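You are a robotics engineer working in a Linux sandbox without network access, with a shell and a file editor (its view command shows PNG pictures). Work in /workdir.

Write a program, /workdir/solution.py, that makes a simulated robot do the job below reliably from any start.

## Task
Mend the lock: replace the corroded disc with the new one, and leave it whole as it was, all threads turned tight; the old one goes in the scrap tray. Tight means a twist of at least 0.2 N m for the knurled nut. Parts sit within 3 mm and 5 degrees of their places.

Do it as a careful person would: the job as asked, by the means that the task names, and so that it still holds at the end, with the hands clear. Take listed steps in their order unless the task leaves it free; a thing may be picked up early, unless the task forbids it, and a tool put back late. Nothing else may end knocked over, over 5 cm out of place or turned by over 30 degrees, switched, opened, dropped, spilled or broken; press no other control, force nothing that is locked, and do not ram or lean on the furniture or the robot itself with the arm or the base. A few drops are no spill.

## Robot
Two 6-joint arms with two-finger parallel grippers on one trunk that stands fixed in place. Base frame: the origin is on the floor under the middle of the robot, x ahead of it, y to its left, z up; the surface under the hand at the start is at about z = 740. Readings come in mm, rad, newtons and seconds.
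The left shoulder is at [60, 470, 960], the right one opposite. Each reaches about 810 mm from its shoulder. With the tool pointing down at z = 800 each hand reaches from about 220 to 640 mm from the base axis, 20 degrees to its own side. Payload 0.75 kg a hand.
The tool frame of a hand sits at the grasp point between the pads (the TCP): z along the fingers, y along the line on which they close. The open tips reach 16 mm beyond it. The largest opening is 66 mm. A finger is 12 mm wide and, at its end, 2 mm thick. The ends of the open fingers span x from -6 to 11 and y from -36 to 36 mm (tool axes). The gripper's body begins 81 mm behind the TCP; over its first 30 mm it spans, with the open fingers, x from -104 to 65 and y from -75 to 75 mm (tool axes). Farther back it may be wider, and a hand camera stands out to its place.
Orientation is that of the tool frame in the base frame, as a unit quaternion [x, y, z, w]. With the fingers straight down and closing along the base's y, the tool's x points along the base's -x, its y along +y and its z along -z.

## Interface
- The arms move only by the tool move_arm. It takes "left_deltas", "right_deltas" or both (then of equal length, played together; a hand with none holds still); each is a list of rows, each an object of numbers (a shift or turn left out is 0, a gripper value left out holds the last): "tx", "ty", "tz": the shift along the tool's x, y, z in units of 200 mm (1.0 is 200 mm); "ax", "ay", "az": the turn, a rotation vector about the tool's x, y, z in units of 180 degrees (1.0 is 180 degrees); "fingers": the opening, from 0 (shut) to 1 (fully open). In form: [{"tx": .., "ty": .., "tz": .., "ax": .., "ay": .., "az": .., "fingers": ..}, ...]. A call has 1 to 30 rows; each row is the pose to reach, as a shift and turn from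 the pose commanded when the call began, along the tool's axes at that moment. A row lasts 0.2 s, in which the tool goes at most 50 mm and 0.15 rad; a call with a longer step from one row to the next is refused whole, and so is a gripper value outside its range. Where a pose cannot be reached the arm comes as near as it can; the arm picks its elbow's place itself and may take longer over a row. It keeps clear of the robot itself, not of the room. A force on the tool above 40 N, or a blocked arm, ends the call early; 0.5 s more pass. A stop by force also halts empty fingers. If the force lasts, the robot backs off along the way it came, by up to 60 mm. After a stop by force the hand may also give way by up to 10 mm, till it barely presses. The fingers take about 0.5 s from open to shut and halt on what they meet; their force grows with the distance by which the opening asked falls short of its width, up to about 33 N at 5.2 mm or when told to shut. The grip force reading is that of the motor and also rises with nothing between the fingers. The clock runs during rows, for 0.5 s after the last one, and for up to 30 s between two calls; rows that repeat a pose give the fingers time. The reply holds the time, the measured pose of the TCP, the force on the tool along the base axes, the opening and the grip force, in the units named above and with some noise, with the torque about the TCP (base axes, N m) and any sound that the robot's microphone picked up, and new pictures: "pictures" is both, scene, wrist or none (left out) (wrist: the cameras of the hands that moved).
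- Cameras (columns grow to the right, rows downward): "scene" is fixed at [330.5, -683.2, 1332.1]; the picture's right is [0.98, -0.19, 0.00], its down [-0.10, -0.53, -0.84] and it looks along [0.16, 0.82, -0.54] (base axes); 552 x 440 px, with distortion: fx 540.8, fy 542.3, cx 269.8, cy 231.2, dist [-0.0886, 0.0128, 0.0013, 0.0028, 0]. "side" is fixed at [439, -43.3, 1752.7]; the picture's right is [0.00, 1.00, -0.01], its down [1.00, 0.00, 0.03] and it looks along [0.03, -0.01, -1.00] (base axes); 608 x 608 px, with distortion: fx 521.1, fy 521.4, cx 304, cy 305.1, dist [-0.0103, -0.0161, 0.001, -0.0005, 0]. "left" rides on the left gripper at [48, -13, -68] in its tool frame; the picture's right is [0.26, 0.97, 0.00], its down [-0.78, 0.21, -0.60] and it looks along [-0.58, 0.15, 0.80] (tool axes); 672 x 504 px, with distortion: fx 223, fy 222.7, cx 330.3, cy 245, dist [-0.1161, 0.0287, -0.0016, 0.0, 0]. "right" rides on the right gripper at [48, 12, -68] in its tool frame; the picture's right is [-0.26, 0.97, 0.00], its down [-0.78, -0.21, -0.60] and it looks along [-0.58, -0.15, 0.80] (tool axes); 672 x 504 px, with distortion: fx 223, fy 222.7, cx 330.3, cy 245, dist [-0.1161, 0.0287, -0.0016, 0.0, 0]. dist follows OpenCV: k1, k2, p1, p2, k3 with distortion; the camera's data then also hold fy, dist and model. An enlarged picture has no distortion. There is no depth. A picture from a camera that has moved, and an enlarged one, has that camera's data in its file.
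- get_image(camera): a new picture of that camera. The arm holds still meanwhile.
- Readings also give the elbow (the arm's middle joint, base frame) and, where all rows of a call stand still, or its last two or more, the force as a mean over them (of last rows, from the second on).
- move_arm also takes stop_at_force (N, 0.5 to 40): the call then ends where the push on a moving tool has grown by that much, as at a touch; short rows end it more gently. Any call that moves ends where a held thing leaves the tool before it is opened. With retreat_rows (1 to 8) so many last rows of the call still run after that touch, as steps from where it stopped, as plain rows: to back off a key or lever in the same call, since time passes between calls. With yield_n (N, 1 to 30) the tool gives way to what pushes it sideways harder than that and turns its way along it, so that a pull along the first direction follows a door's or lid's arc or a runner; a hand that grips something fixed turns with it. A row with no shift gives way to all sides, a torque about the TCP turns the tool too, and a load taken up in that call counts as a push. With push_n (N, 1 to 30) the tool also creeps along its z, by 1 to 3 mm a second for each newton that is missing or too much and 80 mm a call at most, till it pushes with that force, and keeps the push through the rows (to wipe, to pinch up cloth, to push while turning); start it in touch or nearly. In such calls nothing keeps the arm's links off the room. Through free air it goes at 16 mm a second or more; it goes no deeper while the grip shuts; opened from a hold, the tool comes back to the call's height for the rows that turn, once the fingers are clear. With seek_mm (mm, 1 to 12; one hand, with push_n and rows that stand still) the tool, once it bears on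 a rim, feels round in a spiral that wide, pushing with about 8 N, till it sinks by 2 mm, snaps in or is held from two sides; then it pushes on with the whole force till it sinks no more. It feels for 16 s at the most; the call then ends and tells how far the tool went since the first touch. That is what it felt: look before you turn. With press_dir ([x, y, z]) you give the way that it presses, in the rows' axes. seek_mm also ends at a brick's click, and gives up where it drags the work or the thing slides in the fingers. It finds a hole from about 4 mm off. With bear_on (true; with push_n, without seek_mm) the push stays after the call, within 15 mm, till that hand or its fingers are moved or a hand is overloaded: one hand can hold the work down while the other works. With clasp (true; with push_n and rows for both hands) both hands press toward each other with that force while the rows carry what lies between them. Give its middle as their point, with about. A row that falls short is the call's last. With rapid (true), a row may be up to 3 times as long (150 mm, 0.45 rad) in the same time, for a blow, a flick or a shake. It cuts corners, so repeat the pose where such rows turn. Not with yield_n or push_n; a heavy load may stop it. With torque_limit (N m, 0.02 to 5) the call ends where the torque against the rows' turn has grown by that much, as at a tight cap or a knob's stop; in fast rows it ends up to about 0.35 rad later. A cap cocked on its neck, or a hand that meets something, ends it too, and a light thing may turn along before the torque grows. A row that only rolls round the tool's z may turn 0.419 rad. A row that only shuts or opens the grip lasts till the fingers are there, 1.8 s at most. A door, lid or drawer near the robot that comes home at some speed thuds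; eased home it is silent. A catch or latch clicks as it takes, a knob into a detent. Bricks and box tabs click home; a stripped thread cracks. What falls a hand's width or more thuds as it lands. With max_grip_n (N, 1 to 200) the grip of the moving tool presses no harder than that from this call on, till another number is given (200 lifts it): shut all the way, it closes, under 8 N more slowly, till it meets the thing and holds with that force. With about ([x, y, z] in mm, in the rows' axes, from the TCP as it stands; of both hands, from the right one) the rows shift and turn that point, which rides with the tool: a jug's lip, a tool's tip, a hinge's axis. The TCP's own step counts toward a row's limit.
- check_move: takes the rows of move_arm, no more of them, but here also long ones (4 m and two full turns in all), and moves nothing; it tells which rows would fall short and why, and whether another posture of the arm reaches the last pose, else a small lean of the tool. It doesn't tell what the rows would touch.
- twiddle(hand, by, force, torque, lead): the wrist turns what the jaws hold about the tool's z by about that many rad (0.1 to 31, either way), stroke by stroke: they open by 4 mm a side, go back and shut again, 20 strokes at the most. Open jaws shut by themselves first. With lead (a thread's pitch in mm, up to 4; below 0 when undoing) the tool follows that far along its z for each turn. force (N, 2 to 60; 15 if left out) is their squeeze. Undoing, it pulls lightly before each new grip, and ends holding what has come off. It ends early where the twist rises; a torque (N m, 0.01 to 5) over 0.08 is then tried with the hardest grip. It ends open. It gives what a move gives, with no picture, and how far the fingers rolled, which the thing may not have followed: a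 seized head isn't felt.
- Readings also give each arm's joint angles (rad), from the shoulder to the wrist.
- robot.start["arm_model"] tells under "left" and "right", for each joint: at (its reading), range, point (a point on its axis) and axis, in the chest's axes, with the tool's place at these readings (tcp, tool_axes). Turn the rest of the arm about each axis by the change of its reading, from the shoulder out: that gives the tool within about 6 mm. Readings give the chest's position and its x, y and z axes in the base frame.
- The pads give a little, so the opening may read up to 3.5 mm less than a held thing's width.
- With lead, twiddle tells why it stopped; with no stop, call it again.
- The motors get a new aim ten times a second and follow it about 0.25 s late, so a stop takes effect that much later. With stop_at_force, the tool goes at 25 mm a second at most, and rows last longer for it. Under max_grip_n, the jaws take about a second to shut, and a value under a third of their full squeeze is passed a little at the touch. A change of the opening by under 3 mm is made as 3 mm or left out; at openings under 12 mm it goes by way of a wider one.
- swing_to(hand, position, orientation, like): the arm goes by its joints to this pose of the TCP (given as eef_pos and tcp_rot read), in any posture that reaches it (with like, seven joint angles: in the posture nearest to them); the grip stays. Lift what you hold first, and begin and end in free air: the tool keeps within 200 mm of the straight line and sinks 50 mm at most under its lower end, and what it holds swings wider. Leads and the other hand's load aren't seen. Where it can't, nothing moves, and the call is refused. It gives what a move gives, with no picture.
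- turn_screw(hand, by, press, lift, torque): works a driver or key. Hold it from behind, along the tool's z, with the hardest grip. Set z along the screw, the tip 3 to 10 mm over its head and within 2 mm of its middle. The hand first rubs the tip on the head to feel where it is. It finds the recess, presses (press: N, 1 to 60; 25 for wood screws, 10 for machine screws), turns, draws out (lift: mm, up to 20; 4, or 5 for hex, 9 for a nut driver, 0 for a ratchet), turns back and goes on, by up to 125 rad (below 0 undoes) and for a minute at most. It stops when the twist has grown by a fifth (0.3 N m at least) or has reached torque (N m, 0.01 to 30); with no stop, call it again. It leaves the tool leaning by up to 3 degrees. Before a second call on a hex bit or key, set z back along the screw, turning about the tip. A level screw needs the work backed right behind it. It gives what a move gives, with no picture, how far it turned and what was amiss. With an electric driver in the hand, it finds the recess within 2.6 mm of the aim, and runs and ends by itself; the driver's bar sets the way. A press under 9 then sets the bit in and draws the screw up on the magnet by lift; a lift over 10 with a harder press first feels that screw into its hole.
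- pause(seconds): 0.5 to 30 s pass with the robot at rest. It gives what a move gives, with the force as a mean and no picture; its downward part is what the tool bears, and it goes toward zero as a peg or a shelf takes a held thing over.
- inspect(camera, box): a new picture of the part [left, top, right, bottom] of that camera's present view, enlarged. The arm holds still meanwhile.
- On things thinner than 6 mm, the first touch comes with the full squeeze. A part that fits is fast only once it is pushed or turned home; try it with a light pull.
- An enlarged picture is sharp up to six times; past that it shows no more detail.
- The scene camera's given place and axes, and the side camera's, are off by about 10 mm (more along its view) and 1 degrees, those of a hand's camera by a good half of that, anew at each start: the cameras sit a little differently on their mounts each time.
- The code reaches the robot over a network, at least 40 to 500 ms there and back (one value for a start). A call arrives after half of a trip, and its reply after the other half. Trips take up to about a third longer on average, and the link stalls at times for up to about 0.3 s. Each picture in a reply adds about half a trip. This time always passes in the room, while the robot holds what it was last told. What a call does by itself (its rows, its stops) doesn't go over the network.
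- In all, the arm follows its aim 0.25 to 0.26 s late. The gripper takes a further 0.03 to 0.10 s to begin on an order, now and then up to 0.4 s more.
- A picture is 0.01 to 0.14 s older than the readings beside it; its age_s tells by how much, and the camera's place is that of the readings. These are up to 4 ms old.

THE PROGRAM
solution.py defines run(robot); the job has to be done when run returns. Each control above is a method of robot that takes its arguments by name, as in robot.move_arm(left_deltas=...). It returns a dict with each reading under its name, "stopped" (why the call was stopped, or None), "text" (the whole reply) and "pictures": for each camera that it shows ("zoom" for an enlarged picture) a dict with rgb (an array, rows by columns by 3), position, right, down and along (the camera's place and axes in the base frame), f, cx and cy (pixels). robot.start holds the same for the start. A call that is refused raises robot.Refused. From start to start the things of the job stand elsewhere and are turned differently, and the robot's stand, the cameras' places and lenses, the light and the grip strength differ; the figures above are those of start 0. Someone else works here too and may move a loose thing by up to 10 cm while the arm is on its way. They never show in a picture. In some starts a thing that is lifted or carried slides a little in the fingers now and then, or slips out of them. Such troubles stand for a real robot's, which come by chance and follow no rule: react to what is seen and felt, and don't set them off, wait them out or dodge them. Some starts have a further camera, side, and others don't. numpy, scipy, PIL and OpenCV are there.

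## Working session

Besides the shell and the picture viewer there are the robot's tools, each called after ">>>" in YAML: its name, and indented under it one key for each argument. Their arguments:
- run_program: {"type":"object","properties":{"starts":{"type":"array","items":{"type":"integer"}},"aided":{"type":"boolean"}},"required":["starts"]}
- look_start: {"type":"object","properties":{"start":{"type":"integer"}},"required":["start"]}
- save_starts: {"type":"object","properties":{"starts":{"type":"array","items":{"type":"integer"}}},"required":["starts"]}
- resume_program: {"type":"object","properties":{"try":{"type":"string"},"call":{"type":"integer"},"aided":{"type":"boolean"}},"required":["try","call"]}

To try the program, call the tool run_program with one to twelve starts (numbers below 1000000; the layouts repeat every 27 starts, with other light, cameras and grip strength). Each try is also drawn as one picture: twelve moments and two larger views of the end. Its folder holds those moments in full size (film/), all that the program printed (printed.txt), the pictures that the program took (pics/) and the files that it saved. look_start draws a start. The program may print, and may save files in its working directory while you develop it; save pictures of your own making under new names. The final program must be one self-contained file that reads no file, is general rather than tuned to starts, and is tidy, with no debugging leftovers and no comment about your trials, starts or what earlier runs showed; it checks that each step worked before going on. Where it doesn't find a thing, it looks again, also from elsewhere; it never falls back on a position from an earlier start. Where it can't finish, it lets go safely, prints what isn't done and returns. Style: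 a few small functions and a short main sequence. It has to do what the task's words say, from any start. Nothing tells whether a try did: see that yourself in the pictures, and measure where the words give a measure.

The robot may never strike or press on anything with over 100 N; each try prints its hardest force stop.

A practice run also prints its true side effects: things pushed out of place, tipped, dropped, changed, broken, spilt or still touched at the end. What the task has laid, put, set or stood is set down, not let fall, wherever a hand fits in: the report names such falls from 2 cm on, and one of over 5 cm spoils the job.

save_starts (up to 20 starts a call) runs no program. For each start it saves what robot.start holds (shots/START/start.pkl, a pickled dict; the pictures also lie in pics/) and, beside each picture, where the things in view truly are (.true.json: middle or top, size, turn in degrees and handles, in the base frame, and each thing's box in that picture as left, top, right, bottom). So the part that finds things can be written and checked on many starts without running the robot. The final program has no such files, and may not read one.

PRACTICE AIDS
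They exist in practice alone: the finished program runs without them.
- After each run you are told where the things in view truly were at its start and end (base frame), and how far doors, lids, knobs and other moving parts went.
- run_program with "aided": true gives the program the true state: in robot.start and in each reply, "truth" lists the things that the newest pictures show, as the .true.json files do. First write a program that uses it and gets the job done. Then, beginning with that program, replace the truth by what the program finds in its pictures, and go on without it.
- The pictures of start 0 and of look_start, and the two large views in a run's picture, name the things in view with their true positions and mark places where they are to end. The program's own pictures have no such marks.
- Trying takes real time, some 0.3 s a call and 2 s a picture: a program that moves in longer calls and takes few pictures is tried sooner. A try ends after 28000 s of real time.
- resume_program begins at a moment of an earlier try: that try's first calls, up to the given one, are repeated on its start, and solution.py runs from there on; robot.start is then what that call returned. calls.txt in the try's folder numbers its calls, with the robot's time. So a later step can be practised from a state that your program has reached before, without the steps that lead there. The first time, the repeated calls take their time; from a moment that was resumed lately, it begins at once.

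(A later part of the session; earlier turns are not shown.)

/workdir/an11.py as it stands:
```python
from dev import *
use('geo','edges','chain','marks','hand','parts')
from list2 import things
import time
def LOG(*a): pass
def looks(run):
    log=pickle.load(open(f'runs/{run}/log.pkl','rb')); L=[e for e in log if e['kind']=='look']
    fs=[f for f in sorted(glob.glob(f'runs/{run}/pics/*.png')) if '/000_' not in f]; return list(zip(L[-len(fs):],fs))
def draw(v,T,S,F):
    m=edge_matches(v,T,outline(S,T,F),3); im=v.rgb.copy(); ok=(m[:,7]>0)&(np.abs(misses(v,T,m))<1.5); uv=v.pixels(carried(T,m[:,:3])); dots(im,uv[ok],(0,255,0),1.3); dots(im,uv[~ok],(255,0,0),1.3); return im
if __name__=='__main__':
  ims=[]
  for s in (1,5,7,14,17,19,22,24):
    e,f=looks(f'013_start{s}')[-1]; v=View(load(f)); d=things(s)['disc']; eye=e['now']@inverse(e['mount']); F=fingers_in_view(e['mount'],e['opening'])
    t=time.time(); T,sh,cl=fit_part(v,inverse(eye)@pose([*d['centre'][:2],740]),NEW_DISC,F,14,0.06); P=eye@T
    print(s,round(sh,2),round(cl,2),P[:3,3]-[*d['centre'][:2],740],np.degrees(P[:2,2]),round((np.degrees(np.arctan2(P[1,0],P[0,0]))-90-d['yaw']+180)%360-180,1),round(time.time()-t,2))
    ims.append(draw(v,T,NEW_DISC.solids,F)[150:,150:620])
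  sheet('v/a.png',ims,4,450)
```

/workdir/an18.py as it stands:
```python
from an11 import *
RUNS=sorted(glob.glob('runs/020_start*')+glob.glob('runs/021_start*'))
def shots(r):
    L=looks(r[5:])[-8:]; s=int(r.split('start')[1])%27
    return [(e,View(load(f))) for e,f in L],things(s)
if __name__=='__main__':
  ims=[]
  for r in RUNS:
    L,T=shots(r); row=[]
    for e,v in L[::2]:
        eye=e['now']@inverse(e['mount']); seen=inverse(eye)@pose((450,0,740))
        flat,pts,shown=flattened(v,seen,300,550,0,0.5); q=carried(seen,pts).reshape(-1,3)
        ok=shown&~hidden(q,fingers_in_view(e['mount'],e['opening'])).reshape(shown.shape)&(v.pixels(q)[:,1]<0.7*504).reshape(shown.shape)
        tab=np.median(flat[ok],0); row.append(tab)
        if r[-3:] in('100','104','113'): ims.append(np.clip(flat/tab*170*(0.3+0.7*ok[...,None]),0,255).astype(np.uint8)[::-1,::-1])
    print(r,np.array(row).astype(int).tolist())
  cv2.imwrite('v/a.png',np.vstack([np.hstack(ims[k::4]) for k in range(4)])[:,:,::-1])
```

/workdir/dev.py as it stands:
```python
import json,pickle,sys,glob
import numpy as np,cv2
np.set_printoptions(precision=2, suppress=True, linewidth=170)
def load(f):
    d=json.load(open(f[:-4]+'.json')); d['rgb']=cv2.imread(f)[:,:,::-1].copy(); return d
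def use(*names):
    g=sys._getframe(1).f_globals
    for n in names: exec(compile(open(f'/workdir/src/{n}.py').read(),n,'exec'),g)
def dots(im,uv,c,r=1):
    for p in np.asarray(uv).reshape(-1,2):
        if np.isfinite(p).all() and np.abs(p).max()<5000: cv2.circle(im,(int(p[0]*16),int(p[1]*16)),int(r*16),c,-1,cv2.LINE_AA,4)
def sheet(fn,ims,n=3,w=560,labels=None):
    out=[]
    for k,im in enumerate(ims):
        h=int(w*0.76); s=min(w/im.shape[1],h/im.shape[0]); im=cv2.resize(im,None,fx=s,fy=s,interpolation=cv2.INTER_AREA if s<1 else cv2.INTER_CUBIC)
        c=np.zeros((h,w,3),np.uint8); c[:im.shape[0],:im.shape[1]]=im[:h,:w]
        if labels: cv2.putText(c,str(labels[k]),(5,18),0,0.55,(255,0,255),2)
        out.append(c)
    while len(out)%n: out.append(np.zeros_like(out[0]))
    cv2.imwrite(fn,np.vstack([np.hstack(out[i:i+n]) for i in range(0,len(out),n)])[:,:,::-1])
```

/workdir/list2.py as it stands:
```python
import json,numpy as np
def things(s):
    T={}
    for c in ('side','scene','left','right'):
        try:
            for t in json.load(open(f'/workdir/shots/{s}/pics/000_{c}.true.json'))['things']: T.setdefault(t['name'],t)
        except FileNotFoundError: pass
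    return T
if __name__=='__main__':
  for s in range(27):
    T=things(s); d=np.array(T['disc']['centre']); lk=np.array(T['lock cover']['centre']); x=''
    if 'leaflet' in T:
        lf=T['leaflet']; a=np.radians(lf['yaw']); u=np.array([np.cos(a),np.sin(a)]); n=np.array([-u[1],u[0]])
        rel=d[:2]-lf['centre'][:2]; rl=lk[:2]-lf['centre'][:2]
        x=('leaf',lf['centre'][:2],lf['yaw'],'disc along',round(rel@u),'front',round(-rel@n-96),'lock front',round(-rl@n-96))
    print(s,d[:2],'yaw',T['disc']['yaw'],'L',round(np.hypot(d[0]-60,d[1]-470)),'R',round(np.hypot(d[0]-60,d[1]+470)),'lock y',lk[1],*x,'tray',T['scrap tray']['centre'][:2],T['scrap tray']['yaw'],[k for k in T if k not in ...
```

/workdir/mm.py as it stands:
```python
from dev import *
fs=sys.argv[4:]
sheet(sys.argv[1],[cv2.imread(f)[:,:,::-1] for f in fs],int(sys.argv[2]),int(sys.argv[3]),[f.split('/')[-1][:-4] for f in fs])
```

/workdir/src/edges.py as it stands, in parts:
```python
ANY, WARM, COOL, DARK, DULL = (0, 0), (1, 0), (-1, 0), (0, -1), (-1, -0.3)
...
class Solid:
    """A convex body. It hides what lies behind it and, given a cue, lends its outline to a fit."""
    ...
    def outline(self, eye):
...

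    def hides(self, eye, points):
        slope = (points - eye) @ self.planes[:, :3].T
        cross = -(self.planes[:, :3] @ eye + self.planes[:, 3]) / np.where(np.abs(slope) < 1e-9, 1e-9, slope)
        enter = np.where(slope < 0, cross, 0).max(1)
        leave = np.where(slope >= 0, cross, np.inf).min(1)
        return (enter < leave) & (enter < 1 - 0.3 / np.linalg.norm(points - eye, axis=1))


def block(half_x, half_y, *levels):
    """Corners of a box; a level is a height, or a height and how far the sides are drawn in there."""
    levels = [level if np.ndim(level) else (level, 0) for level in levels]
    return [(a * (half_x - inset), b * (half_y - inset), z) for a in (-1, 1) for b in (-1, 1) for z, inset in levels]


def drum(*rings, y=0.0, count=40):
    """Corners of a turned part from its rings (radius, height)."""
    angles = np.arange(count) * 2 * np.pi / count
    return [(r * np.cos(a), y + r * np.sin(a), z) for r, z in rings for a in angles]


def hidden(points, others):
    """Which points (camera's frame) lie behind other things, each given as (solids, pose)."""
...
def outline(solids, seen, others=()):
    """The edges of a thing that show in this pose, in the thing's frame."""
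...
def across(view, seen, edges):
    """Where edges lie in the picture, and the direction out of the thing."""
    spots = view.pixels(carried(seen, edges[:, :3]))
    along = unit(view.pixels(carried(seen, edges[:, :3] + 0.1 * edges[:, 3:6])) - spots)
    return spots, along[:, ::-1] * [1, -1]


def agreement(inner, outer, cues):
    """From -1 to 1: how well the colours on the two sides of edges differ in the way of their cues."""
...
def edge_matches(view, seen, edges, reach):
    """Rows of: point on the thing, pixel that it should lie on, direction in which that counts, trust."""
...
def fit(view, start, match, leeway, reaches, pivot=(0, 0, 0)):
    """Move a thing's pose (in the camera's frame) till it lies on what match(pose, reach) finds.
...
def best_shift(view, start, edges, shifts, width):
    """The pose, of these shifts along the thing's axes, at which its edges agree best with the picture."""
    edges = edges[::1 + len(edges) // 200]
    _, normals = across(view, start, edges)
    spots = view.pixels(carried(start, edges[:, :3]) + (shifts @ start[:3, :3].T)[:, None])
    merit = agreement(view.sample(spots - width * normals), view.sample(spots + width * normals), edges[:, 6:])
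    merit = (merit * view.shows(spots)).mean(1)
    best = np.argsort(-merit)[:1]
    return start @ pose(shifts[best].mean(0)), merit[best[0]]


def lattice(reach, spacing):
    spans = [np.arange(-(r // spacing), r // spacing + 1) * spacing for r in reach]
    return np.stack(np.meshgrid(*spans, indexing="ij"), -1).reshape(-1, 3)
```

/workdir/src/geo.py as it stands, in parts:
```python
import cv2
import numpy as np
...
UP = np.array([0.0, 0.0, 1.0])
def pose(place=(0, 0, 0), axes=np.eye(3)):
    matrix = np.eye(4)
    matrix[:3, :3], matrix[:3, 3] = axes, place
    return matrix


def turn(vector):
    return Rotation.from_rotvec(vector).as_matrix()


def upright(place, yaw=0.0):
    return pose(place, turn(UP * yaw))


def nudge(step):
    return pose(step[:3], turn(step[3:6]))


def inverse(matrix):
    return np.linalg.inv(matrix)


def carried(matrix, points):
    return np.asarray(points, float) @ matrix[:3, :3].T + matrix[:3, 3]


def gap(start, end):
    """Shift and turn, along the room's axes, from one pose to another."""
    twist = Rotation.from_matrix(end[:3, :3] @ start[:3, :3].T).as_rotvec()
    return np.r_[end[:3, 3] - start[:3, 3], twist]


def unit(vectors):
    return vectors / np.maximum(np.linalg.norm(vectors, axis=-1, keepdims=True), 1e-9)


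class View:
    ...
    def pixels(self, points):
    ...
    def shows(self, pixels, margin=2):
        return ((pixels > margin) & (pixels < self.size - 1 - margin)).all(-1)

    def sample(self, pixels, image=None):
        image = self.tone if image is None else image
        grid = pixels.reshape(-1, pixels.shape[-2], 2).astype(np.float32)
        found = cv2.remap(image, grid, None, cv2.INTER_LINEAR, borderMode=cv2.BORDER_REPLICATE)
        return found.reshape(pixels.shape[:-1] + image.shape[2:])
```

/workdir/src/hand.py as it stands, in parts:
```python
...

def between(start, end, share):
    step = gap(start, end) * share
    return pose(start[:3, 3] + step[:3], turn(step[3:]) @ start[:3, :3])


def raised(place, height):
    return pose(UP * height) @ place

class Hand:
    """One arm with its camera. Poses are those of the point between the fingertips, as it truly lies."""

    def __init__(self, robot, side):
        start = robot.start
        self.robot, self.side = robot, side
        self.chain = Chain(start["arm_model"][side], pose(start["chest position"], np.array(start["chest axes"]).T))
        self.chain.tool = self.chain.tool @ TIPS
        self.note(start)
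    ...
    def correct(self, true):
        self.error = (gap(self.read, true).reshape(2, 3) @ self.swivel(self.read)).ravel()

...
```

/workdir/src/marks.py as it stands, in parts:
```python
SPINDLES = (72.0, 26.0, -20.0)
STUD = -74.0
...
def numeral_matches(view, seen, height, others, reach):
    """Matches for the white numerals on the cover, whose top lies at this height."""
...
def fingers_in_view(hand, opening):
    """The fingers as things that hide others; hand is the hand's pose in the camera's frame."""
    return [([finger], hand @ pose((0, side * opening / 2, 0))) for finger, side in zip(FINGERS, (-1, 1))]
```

```bash
cd /workdir; ls runs/012_start0/pics | tail -12; python3 - <<'E'
from an11 import *
st=pickle.load(open('shots/0/start.pkl','rb'))
class R: start=st
h=Hand(R,'left'); print(h.chain.points, h.chain.axes, h.chain.range, h.chain.rest, h.chain.tool, inverse(h.mount)[:3,3])
E
python3 mm.py v/a.png 3 560 $(ls runs/015_start0/pics/*.png | head -3) $(ls runs/012_start0/pics/*.png | tail -3)
```

```text
316_zoom.json
316_zoom.png
318_zoom.json
318_zoom.png
320_zoom.json
320_zoom.png
322_zoom.json
322_zoom.png
324_zoom.json
324_zoom.png
326_zoom.json
326_zoom.png
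[[  59.9  469.9  911.9]
 [  59.9  469.9  960. ]
 [ 130.7  383.6 1244.8]
 [ 257.5  229.  1241. ]
 [ 320.9  151.6 1239.1]
 [ 319.9  152.7 1134.3]] [[ 0.    0.   -1.  ]
 [ 0.77  0.63  0.  ]
 [ 0.77  0.63  0.  ]
 [-0.63  0.77  0.02]
 [ 0.77  0.63 -0.  ]
 [ 0.01 -0.01  1.  ]] [[-3.05  3.05]
 [-1.82  1.22]
 [ 0.03  3.11]
 [-3.05  3.05]
 [-1.83  2.2 ]
 [-3.05  3.05]] [0.88 0.18 1.41 0.   1.57 0.88] [[  -1.      0.     -0.01  315.47]
 [   0.      1.      0.01  153.76]
 [   0.01    0.01   -1.   1023.33]
 [   0.      0.      0.      1.  ]] [ 44.34 -13.22 -83.95]
```

View /workdir/v/a.png

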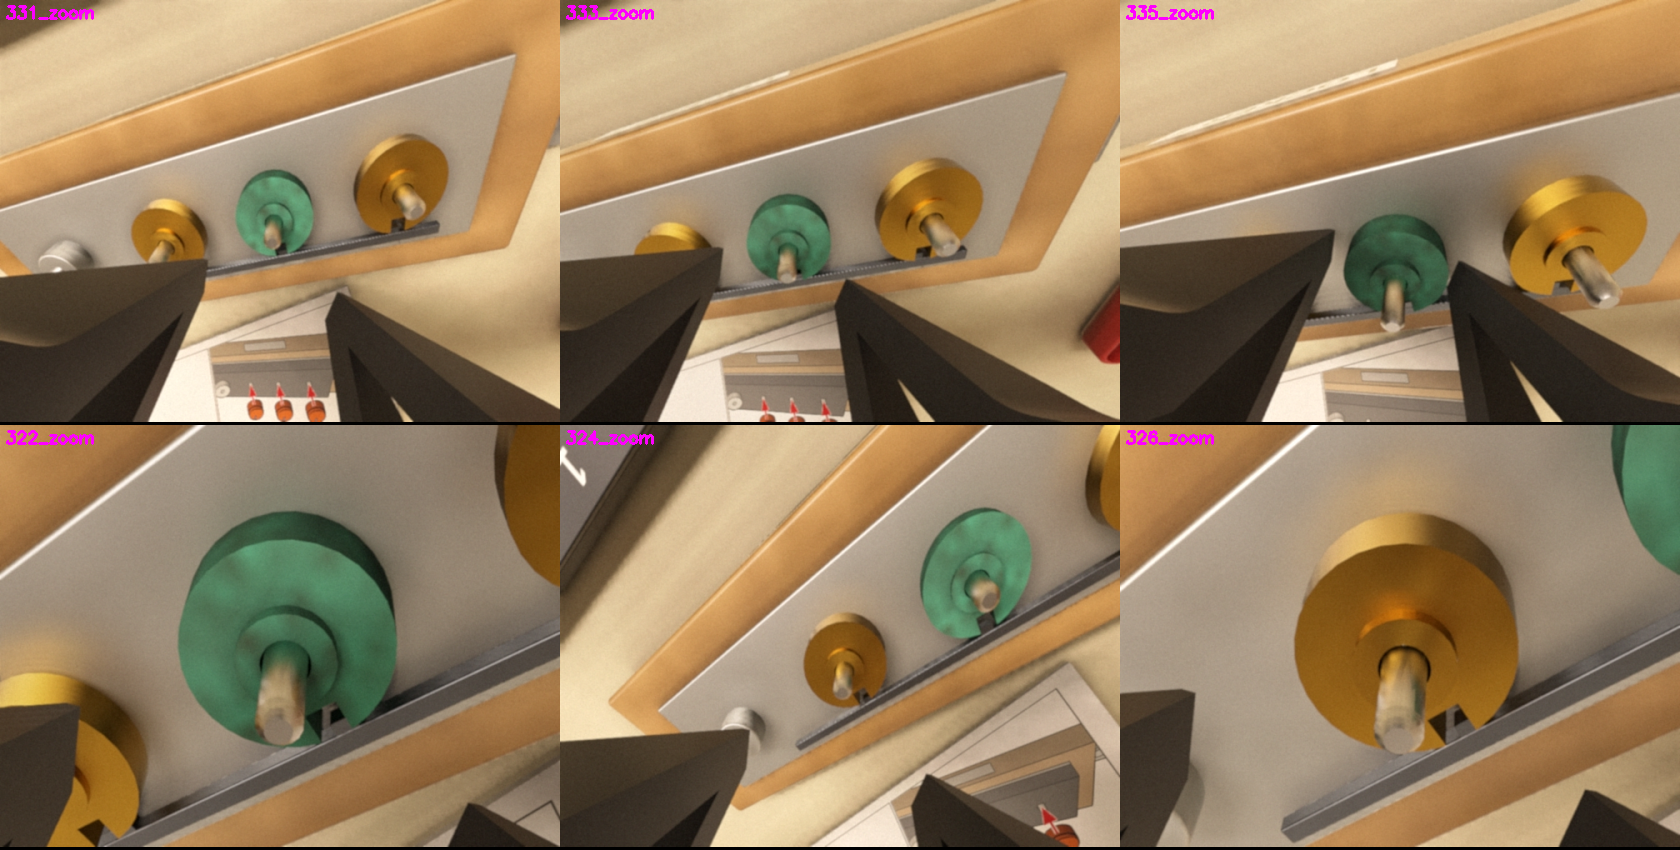

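```bash
cd /workdir; mkdir -p old; cp -r src old/src1; 
sed -i 's/^import cv2$/import itertools\nfrom dataclasses import dataclass, replace\n\nimport cv2/' src/geo.py
cat >> src/geo.py <<'E'
E
python3 - <<'E'
s=open('/workdir/src/geo.py').read()
s=s.replace('''def nudge(step):''','''def yaw_of(matrix):
    return np.arctan2(matrix[1, 0], matrix[0, 0])


def wrapped(angle):
    return (angle + np.pi) % (2 * np.pi) - np.pi


def raised(place, height):
    return pose(UP * height) @ place


def nudge(step):''')
s=s.replace('''def unit(vectors):''','''def between(start, end, share):
    step = gap(start, end) * share
    return pose(start[:3, 3] + step[:3], turn(step[3:]) @ start[:3, :3])


def unit(vectors):''')
open('/workdir/src/geo.py','w').write(s)
s=open('/workdir/src/edges.py').read()
s=s.replace('''    edges = edges[::1 + len(edges) // 200]
''','''    if len(edges) < 10:
        return start, 0.0
    edges = edges[::1 + len(edges) // 200]
''').replace('''    best = np.argsort(-merit)[:1]
    return start @ pose(shifts[best].mean(0)), merit[best[0]]
''','''    return start @ pose(shifts[merit.argmax()]), merit.max()
''').replace('''    def hides(self, eye, points):''','''    def distance(self, points):
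        return (points @ self.planes[:, :3].T + self.planes[:, 3]).max(1).min()

    def hides(self, eye, points):''')
open('/workdir/src/edges.py','w').write(s)
E
cat > src/parts.py <<'E'


# Colours against the table's own, as logarithms: red over green, green over blue, and green.
TINTS = {"table": (0, 0, 0), "shade": (0.04, 0.1, -0.45), "paper": (-0.03, -0.14, 0.07), "wood": (0.22, 0.3, -0.6),
         "orange": (0.43, 0.78, -0.4), "brass": (0.26, 0.89, -0.71), "green": (-0.65, 0.07, -0.45),
         "red": (1.05, -0.04, -1.14), "grey": (0.03, -0.06, -0.55), "black": (0.02, -0.12, -1.26)}


@dataclass(eq=False)
class Kind:
    """A sort of thing. Its origin is the middle of its underside; x points to its key, a notch or a mark."""
    name: str
    colour: str
    body: list
    key: Solid = None
    hold: float = 0.0       # height of the fingertips on it
    width: float = 0.0
    opening: float = 0.0
    headings: tuple = tuple(range(-180, 180, 10))       # ways in which the hand can hold it on the lock
    catch: float = 0.0      # height over its seat at which it meets the tip of its pin
    rest: float = 0.0       # height over its seat to which it slides by itself

    @property
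    def solids(self):
        return self.body + [self.key] * (self.key is not None)

    @property
    def size(self):
        """Half its depth, half its length, and its height."""
        return np.vstack([solid.corners for solid in self.body]).max(0)

    @property
    def oblong(self):
        return self.size[1] > 1.2 * self.size[0]

    def corners(self, margin=0.0):
        return block(*self.size[:2] + margin, 0, self.size[2])


def face(corners, cue, spacing=1.0):
    """A flat mark, hole or face on a part, which hides nothing."""
    return Solid([(x, y, z - k) for x, y, z in corners for k in (0, 0.01)], cue, spacing, opaque=False)


def slot(inner, outer, half, height):
    return [(x, y, height) for x in (inner, outer) for y in (-half, half)]


def disc(name, colour, cue):
    body = [Solid(drum((15, 0), (15, 9)), cue, 1.5), Solid(drum((7, 9), (7, 12))),
            face(drum((15, 9.02)), ANY, 1.5), face(drum((3.5, 12.02), count=20), ANY)]
    return Kind(name, colour, body, face(slot(9.5, 14.8, 2.5, 9.05), ANY, 0.6), hold=2.5, width=30, opening=38,
                headings=tuple(range(-30, 31, 10)), catch=27)


DISC, NEW_DISC = disc("disc", "brass", ANY), disc("new disc", "brass", WARM)
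OLD_DISC = disc("corroded disc", "green", COOL)
KNOB = Kind("knob", "orange", [Solid(drum((12.62, 0), (12.62, 10.5), (12.23, 14.8), (11.76, 16.42)), WARM, 1.5)],
            face(slot(3.0, 11.0, 0.94, 16.9), COOL, 0.6), hold=4.5, width=25, opening=40, catch=9, rest=1.3)
NUT = Kind("nut", "grey", [Solid(drum((14, 4), (14, 14)), ANY, 2.5), face(drum((13.9, 14.05)), ANY, 1.5),
                           face(drum((3.25, 14.05), count=20), DARK)], hold=6, width=28, opening=42, catch=11, rest=6)
COVER = Kind("cover", "black", [Solid(block(26.75, 104.1, 0, 17.5), DULL, 3)], hold=4, width=54, opening=66,
             headings=(-90, 90), catch=12.5)
TRAY = Kind("scrap tray", "red", [Solid(block(45, 60, 0, 22))])
TRAY_FLOOR = 4.0

# The lock's own frame lies on the table under the middle of the cover; y runs from the nut to the knobs.
DISC_SEAT, COVER_SEAT, NUT_SEAT, KNOB_SEAT = 33.0, 32.0, 50.0, 51.0
WOOD = Solid(block(41.2, 124.8, 0, 27.5, (28.4, 0.9)), WARM, 3)
SHUT = Solid(block(26.75, 104.1, 29, 49.5), DULL, 3)
PLATE = Solid(block(26.7, 104, 29, 32.3), COOL, 3)
FENCE = Solid([(x, y, z) for x in (19.2, 23) for y in (-60.5, 88.4) for z in (32, 35.1)], DARK, 3)
PIN = [Solid(drum((3, 33), (3, 58.5), (2, 60), count=16)), face(drum((2, 60.1), count=16), ANY, 0.7)]
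TABS = Solid(block(12, 148, 0, 8))


def shifted(solids, offset):
    return [Solid(solid.corners + offset, solid.cue, solid.spacing, solid.opaque) for solid in solids]


def matcher(view, solids, others, numerals=None):
    """What a fit goes by: the outline of these solids and, given their height, the cover's numerals."""
    def match(seen, reach):
        matches = edge_matches(view, seen, outline(solids, seen, others), reach)
        if numerals is None:
            return matches
        above = [solid for solid in solids if solid.corners[:, 2].max() > numerals + 1]
        return np.vstack([matches, numeral_matches(view, seen, numerals, [(above, seen), *others], 1.5 * reach)])
    return match


def keyed(view, seen, kind, others):
    """The part turned about its axis to where its notch or mark shows, and how clearly it does."""
    edges = kind.key.outline(inverse(seen)[:3, 3])
    turned, merits = [seen @ upright((0, 0, 0), yaw) for yaw in np.radians(np.arange(0, 360, 2))], []
    for option in turned:
        spots, normals = across(view, option, edges)
        width = 0.6 * view.focal[0] / option[2, 3]
        inner, outer = view.sample(spots - width * normals), view.sample(spots + width * normals)
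        clear = np.minimum(np.linalg.norm(inner - outer, axis=1) / 25, 1) * agreement(inner, outer, edges[:, 6:])
        merits.append(np.mean(clear * (edges[:, 0] < edges[:, 0].max() - 0.1)))
    merits = np.array(merits) * ~hidden(np.array([carried(option, edges[:, :3].mean(0)) for option in turned]), others)
    return turned[merits.argmax()], merits.max()


def fit_part(view, start, kind, others, reach, tilt):
    """A part's pose in the camera's frame, from a start that is right to within reach (mm).

    Also gives the share of its outline that was found, and how clearly its key shows.
    """
    middle, scale = (0, 0, kind.size[2] / 2), view.focal[0] / start[2, 3]
    shifts = lattice((reach, reach, min(reach, 6)), max(0.6, reach / 12))
    seen, _ = best_shift(view, start, outline(kind.body, start, others), shifts, max(3, 0.8 * scale))
    match = matcher(view, kind.body, others, 18 if kind is COVER else None)
    leeway = [4, 4, 4, tilt, tilt, 0.05 if kind is COVER else 1e-3]
    seen, share = fit(view, seen, match, leeway, (14, 9, 6, 4, 3), middle)
    if kind.key is None or share < 0.3:
        return seen, share, 1.0
    seen, clear = keyed(view, seen, kind, others)
    leeway = [1, 1, 1, tilt / 3, tilt / 3, 0.1]
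    return fit(view, seen, matcher(view, kind.solids, others), leeway, (4, 3, 3), middle)[0], share, clear
E
cat > src/chart.py <<'E'


CELL = 2.0
CELLS = np.stack(np.meshgrid(np.arange(120, 760, CELL), np.arange(-600, 600, CELL), indexing="ij"), -1)
UNSEEN = -1


def colour_number(name):
    return list(TINTS).index(name)


def chart(view, eye, others, height):
    """The name of the colour, by number, that a picture shows in each cell of a level plane."""
    points = carried(inverse(eye), np.dstack([CELLS, np.full(CELLS.shape[:2], height)]))
    spots = view.pixels(points)
    shown = view.shows(spots, 4) & (spots[..., 1] < 0.7 * view.size[1]) & (points[..., 2] > 20)
    shown[shown] = ~hidden(points[shown], others)
    colours = np.log(view.sample(spots, view.rgb)[shown] + 8.0)
    lit = colours[:, 1] >= np.percentile(colours[:, 1], 30)
    tints = (colours - np.median(colours[lit], axis=0)) @ np.array([[1, 0, 0], [-1, 1, 1], [0, -1, 0]])
    apart = np.linalg.norm((tints[:, None] - np.array(list(TINTS.values()))) / (0.1, 0.14, 0.35), axis=2)
    names = np.full(shown.shape, UNSEEN)
    names[shown] = apart.argmin(1)
    return names


def votes(charts, *colours):
    """For each cell: 1 where the charts show one of these colours, -1 where another, 0 where none shows it."""
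    charts = np.array(charts)
    seen = (charts != UNSEEN).sum(0)
    alike = np.isin(charts, [colour_number(name) for name in colours]).sum(0)
    return ((2 * alike - seen) / np.maximum(seen, 1)).astype(np.float32)


def footprint(kind, yaw, margin):
    """The cells that a thing covers, with a margin, round the middle of a square."""
    half = int(np.linalg.norm(kind.size[:2]) / CELL) + 25
    corners = (kind.body[0].corners @ turn(UP * yaw).T)[:, 1::-1] / CELL + half
    outside = np.ones((2 * half + 1,) * 2, np.uint8)
    cv2.fillConvexPoly(outside, cv2.convexHull(corners.round().astype(np.int32)), 0)
    return (cv2.distanceTransform(outside, cv2.DIST_L2, 5) * CELL <= margin).astype(np.float32)


def likeness(charts, kind):
    """For each cell: how well a thing of this kind there, with bare table round it, explains the charts; its yaw."""
    alike, bare = votes(charts, kind.colour), votes(charts, "table", "shade")
    yaws = np.radians(np.arange(-90, 90, 4)) if kind.oblong else np.zeros(1)
    merits = []
    for yaw in yaws:
        inside, ring = footprint(kind, yaw, 0), footprint(kind, yaw, 16) - footprint(kind, yaw, 6)
        merits.append(0.7 * cv2.filter2D(alike, -1, inside / inside.sum(), borderType=cv2.BORDER_CONSTANT)
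                      + 0.3 * cv2.filter2D(bare, -1, ring / ring.sum(), borderType=cv2.BORDER_CONSTANT))
    return np.max(merits, 0), yaws[np.argmax(merits, 0)]


def knob_rows(names, table):
    """Poses that the lock could have, by three orange knobs in a row on this chart."""
    orange = np.isin(names, [colour_number("orange"), colour_number("brass")]).astype(np.uint8)
    _, _, stats, middles = cv2.connectedComponentsWithStats(orange)
    knobs = middles[(stats[:, 4] * CELL ** 2 > 200) & (stats[:, 4] * CELL ** 2 < 1300), ::-1] * CELL + CELLS[0, 0]
    for first, middle, last in itertools.permutations(knobs, 3):
        along = first - last
        if np.linalg.norm(first + last - 2 * middle) < 12 and abs(np.linalg.norm(along) - np.ptp(SPINDLES)) < 12:
            yield upright((*middle, table), np.arctan2(-along[0], along[1])) @ pose((0, -SPINDLES[1], 0))


def levelled(points, places):
    """The upright pose that best carries these points onto those places."""
    a, b = points - points.mean(0), places - places.mean(0)
    yaw = np.arctan2(np.cross(a, b)[:, 2].sum(), (a * b)[:, :2].sum())
    return upright(places.mean(0) - turn(UP * yaw) @ points.mean(0), yaw)
E
python3 - <<'E'
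s=open('/workdir/src/hand.py').read()
a=s.index('def between'); b=s.index('class Hand')
open('/workdir/src/hand.py','w').write(s[:a]+s[b:])
E
cat > an20.py <<'E'
from an18 import *
use('chart')
lock_s=[WOOD,SHUT]+[s for y in SPINDLES for s in shifted(KNOB.body,(0,y,51))]+shifted(NUT.body,(0,STUD,50))
PAL=np.array([(200,200,200),(150,140,110),(255,255,255),(140,90,40),(255,140,0),(200,200,0),(0,200,100),(220,0,0),(100,100,160),(30,30,30),(0,0,80)],np.uint8)
st=pickle.load(open('shots/0/start.pkl','rb'))
class R: start=st
ims=[]
for r in RUNS:
    t0=time.time(); L,T=shots(r); true=pose([*T['lock cover']['centre'][:2],740]); S={}; shs=[]
    for k in (2,6):
        (e,v),(e2,z)=L[k],L[k+1]; eye=e['now']@inverse(e['mount']); F=fingers_in_view(e['mount'],e['opening'])
        opts=[fit(z,inverse(eye)@P,matcher(z,lock_s,F),[20]*3+[.08]*3,[20,14,10,6,4,3],(0,0,50)) for P in knob_rows(chart(v,eye,F,800),740)]
        shs.append([round(o[1],2) for o in opts]); S[e['side']]=(e['read'],inverse(max(opts,key=lambda o:o[1])[0])@e['mount'])
    pr=[(0,0,0),(0,60,0),(0,-60,0)]
    lock=levelled(np.vstack([carried(b,pr) for a,b in S.values()]),np.vstack([carried(a,pr) for a,b in S.values()]))
    C=[]
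    for e,v in L[::2]:
        h=Hand(R,e['side']); h.read=S[e['side']][0]; h.correct(lock@S[e['side']][1]); h.read=e['read']; h.mount=e['mount']
        C.append(chart(v,h.eye,fingers_in_view(e['mount'],e['opening']),lock[2,3]+9))
    out=[]
    for kind,name in ((NEW_DISC,'disc'),(TRAY,'scrap tray')):
      for CC in ([C],[[c] for c in C]):
        res=[likeness(c,kind) for c in CC]; m,y=max(res,key=lambda a:a[0].max()); i=np.unravel_index(m.argmax(),m.shape); p=carried(true@inverse(lock),[*CELLS[i],740])[:2]
        far=np.linalg.norm(CELLS-CELLS[i],axis=2)>80
        out.append(f"{m[i]:.2f}/{max(a[0][far].max() for a in res):.2f} {(p-T[name]['centre'][:2]).round()}")
    print(r[-3:],shs,gap(true,lock)[:3].round(1),np.degrees(yaw_of(lock)).round(1),*out,round(time.time()-t0,1))
    if r[-3:] in('100','105','113'): ims+=[PAL[c][::-1,::-1] for c in C]
cv2.imwrite('v/a.png',np.vstack([np.hstack(ims[k::4]) for k in range(4)])[:,:,::-1])
E
python3 an20.py
```

```text
100 [[np.float64(0.91), np.float64(0.54)], [np.float64(0.55), np.float64(0.91)]] [ 0.5  5.3 -1.2] -0.0 0.82/0.18 [-3. -2.] 0.83/0.18 [-3. -2.] 0.93/0.10 [2. 2.] 0.97/0.16 [2. 2.] 6.0
101 [[np.float64(0.54), np.float64(0.92)], [np.float64(0.87), np.float64(0.5)]] [ 1.5 -3.3 -0.7] 0.4 0.72/0.18 [-3.  1.] 0.74/0.18 [-5.  3.] 0.90/0.10 [4. 4.] 0.98/0.19 [4. 2.] 5.9
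102 [[np.float64(0.93), np.float64(0.57)], [np.float64(0.52), np.float64(0.9)]] [ 0.3  4.9 -0.3] 0.5 0.66/0.12 [-3. -2.] 0.85/0.18 [-3.  2.] 0.94/0.10 [4. 2.] 0.97/0.13 [4. 2.] 5.9
103 [[np.float64(0.57), np.float64(0.9)], [np.float64(0.54), np.float64(0.89)]] [-2.   2.6  1.2] -0.9 0.72/0.10 [ 2. -4.] 0.86/0.18 [ 5. -6.] 0.89/0.10 [ 2. -0.] 0.94/0.14 [2. 2.] 5.8
104 [[np.float64(0.87), np.float64(0.52)], [np.float64(0.49), np.float64(0.9)]] [-2.6 -1.1  1.6] 0.6 0.60/0.12 [-0. -1.] 0.75/0.18 [-0.  3.] 0.93/0.10 [2. 4.] 0.97/0.14 [2. 4.] 5.6
105 [[np.float64(0.57), np.float64(0.92)], [np.float64(0.89), np.float64(0.53)]] [-1.3 -2.5  0.5] 0.5 0.69/0.13 [-4.  4.] 0.83/0.18 [-10.   6.] 0.87/0.10 [1. 2.] 0.95/0.36 [3. 0.] 5.6
106 [[np.float64(0.92), np.float64(0.58)], [np.float64(0.56), np.float64(0.89)]] [-0.1 -1.7  1.5] 0.1 0.48/0.13 [-0.  3.] 0.71/0.18 [-0.  5.] 0.85/0.10 [6. 5.] 0.97/0.19 [4. 5.] 5.6
107 [[np.float64(0.59), np.float64(0.94)], [np.float64(0.52), np.float64(0.88)]] [ 0.   0.5 -2. ] -0.2 0.64/0.11 [-1. -3.] 0.86/0.19 [-2.  3.] 0.90/0.10 [ 2. -2.] 0.95/0.16 [ 2. -4.] 5.7
108 [[np.float64(0.9), np.float64(0.53)], [np.float64(0.5), np.float64(0.76)]] [-2.1  2.2 -1.9] 0.1 0.72/0.15 [-1. -2.] 0.80/0.18 [-1. -2.] 0.94/0.10 [6. 2.] 0.97/0.14 [6. 2.] 5.5
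109 [[np.float64(0.92), np.float64(0.57)], [np.float64(0.52), np.float64(0.83)]] [-0.2 -0.3 -0.4] -1.0 0.47/0.15 [0. 7.] 0.83/0.18 [-2. 15.] 0.87/0.10 [4. 4.] 0.96/0.14 [6. 6.] 5.6
110 [[np.float64(0.56), np.float64(0.9)], [np.float64(0.51), np.float64(0.88)]] [-1.7 -2.1 -0.7] -0.6 0.73/0.13 [-2.  2.] 0.80/0.18 [-2. -0.] 0.85/0.09 [3. 2.] 0.96/0.25 [ 3. -2.] 5.7
111 [[np.float64(0.55), np.float64(0.93)], [np.float64(0.54), np.float64(0.92)]] [ 0.2 -0.7  0.9] -0.6 0.68/0.12 [-0.  1.] 0.84/0.18 [-0.  3.] 0.91/0.10 [5. 3.] 0.97/0.15 [3. 1.] 5.7
112 [[np.float64(0.57), np.float64(0.92)], [np.float64(0.52), np.float64(0.89)]] [ 2.3  1.2 -1. ] -1.1 0.53/0.14 [-1.  0.] 0.78/0.18 [-3.  4.] 0.90/0.10 [2. 2.] 0.99/0.14 [2. 2.] 5.7
113 [[np.float64(0.93), np.float64(0.54)], [np.float64(0.86), np.float64(0.52)]] [-4.6 -1.8 -0.6] 0.8 0.76/0.11 [-1. -0.] 0.78/0.18 [-1. -0.] 0.83/0.10 [3. 2.] 0.98/0.22 [ 3. -0.] 5.7
114 [[np.float64(0.53), np.float64(0.91)], [np.float64(0.88), np.float64(0.53)]] [-1.6 -2.9  2. ] 0.1 0.71/0.15 [ 1. -0.] 0.71/0.18 [-1. -0.] 0.90/0.09 [-1.  1.] 0.98/0.17 [1. 3.] 5.6
115 [[np.float64(0.54), np.float64(0.92)], [np.float64(0.53), np.float64(0.89)]] [-3.9 -0.9  0. ] -0.3 0.70/0.13 [-3.  1.] 0.87/0.18 [-3.  3.] 0.93/0.10 [2. 1.] 0.95/0.15 [2. 3.] 5.5
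116 [[np.float64(0.93), np.float64(0.54)], [np.float64(0.91), np.float64(0.52)]] [-2.6 -0.3 -0.7] 1.9 0.67/0.12 [-3. -2.] 0.77/0.18 [-1.  2.] 0.88/0.09 [1. 3.] 0.97/0.32 [1. 3.] 5.7
117 [[np.float64(0.93), np.float64(0.56)], [np.float64(0.9), np.float64(0.5)]] [-1.3  1.9  0.7] -0.1 0.74/0.12 [0. 3.] 0.85/0.17 [2. 5.] 0.94/0.10 [3. 2.] 0.97/0.17 [3. 2.] 5.4
118 [[np.float64(0.93), np.float64(0.56)], [np.float64(0.48), np.float64(0.86)]] [-1.2  3.6  0.8] 0.6 0.56/0.17 [-0. -6.] 0.77/0.18 [ -2. -10.] 0.93/0.10 [3. 3.] 0.97/0.20 [3. 3.] 5.5
119 [[np.float64(0.93), np.float64(0.57)], [np.float64(0.54), np.float64(0.88)]] [ 0.2 -0.2 -1.3] 0.6 0.51/0.11 [-1.  3.] 0.86/0.18 [-1.  5.] 0.89/0.10 [4. 5.] 0.96/0.14 [6. 7.] 5.6
120 [[np.float64(0.56), np.float64(0.93)], [np.float64(0.52), np.float64(0.9)]] [ 3.   2.5 -0.6] -1.3 0.64/0.14 [-5. -2.] 0.72/0.18 [-5. -0.] 0.89/0.10 [1. 1.] 0.92/0.14 [ 1. -1.] 5.6
121 [[np.float64(0.53), np.float64(0.9)], [np.float64(0.54), np.float64(0.88)]] [ 0.9  3.8 -0.2] -0.3 0.64/0.15 [-1. -6.] 0.82/0.18 [-3. -4.] 0.91/0.10 [2. 0.] 0.97/0.14 [4. 2.] 5.8
123 [[np.float64(0.56), np.float64(0.9)], [np.float64(0.9), np.float64(0.55)]] [-0.7 -0.8 -1.2] 0.9 0.75/0.10 [-3.  1.] 0.83/0.19 [-3.  1.] 0.86/0.09 [3. 1.] 0.96/0.23 [ 3. -3.] 5.9
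124 [[np.float64(0.57), np.float64(0.93)], [np.float64(0.92), np.float64(0.53)]] [ 3.   4.2 -0.3] -0.4 0.69/0.12 [-4. -3.] 0.72/0.18 [-4. -3.] 0.87/0.09 [ 1. -1.] 0.97/0.17 [1. 1.] 5.6
```

View /workdir/v/a.png

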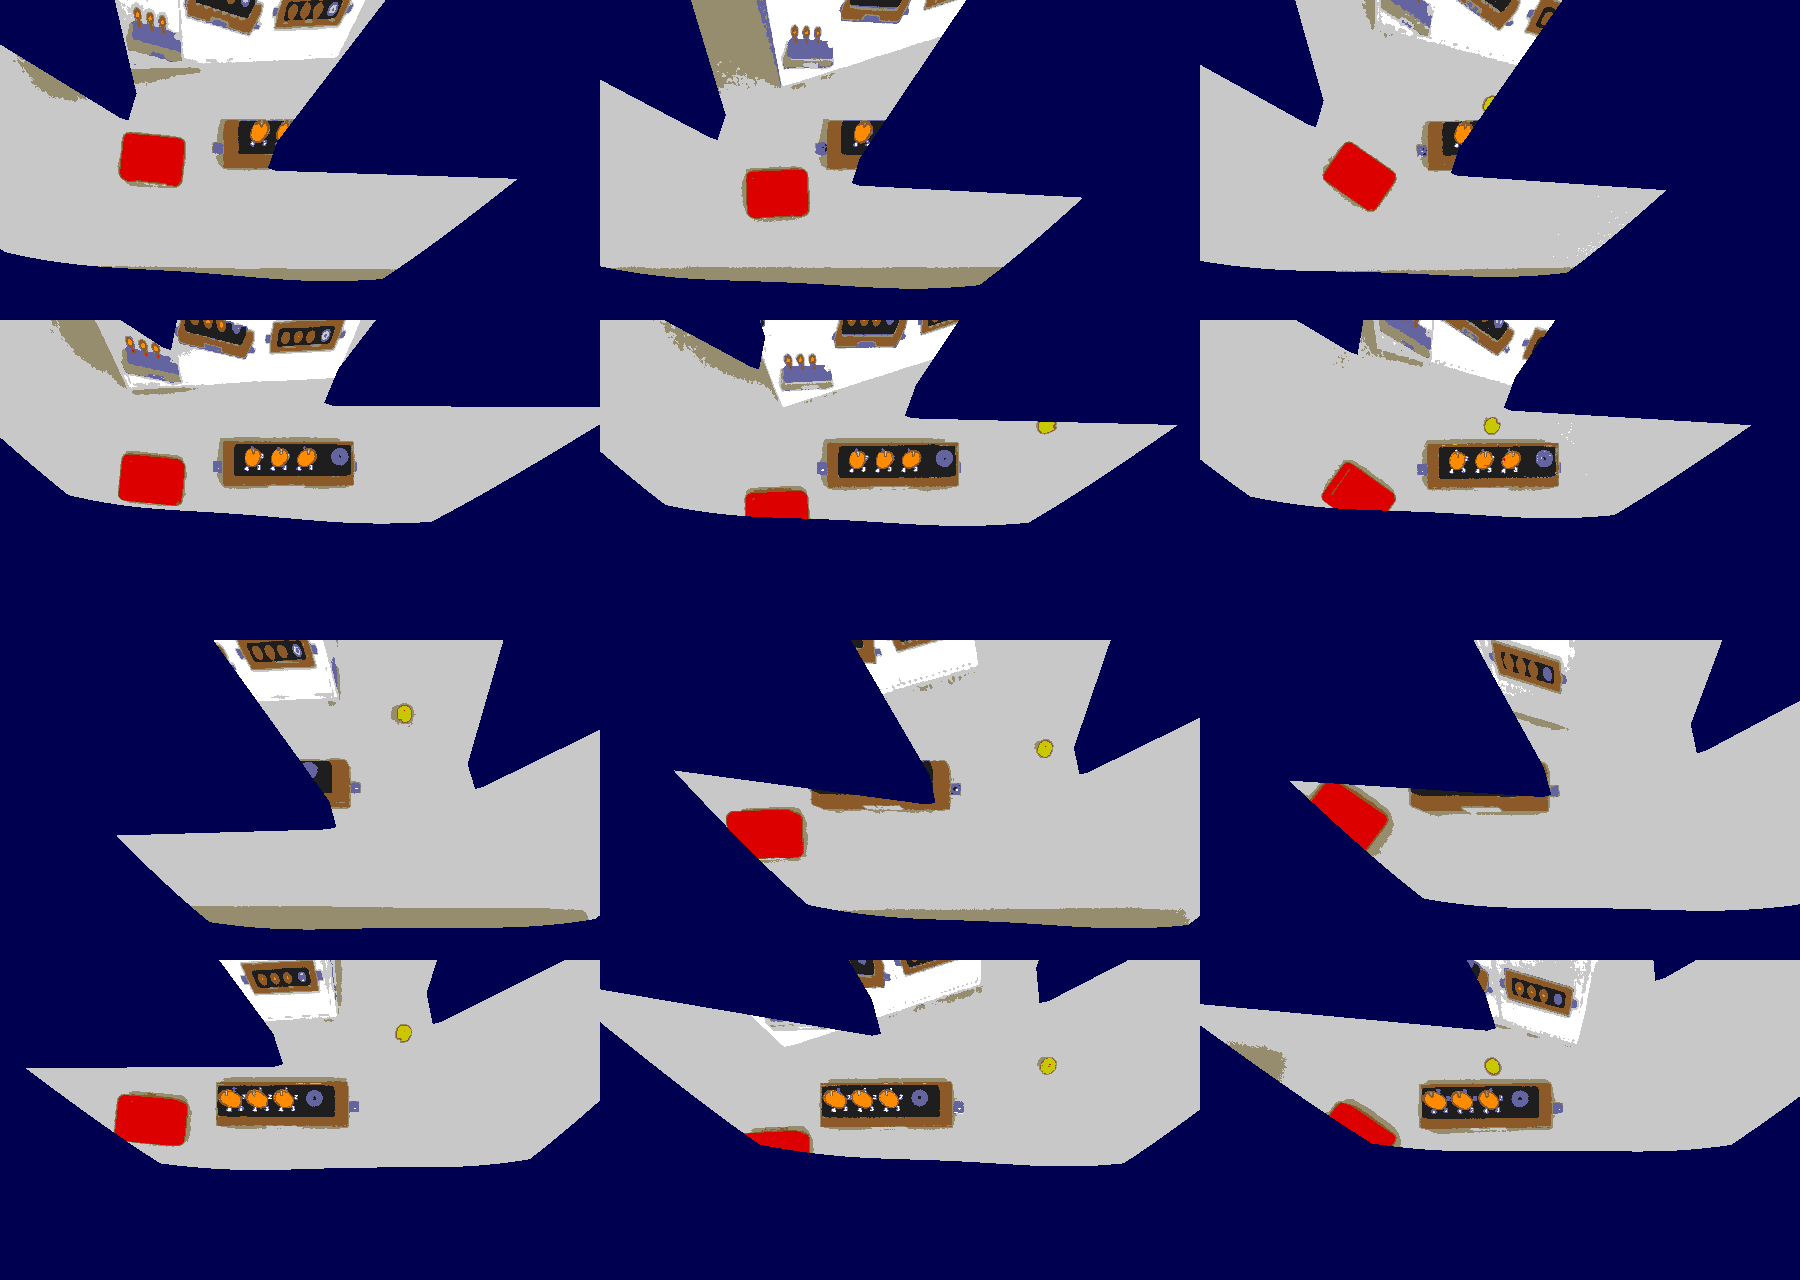

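```bash
cd /workdir; ls shots/22/pics shots/9/pics | head -30; python3 mm.py v/a.png 3 640 shots/22/pics/000_scene.png shots/0/pics/000_side.png shots/22/pics/000_left.png shots/9/pics/000_scene.png shots/0/pics/000_scene.png shots/0/pics/000_right.png
```

```text
shots/22/pics:
000_left.json
000_left.png
000_left.true.json
000_right.json
000_right.png
000_right.true.json
000_scene.json
000_scene.png
000_scene.true.json
000_side.json
000_side.png
000_side.true.json

shots/9/pics:
000_left.json
000_left.png
000_left.true.json
000_right.json
000_right.png
000_right.true.json
000_scene.json
000_scene.png
000_scene.true.json
000_side.json
000_side.png
000_side.true.json
```

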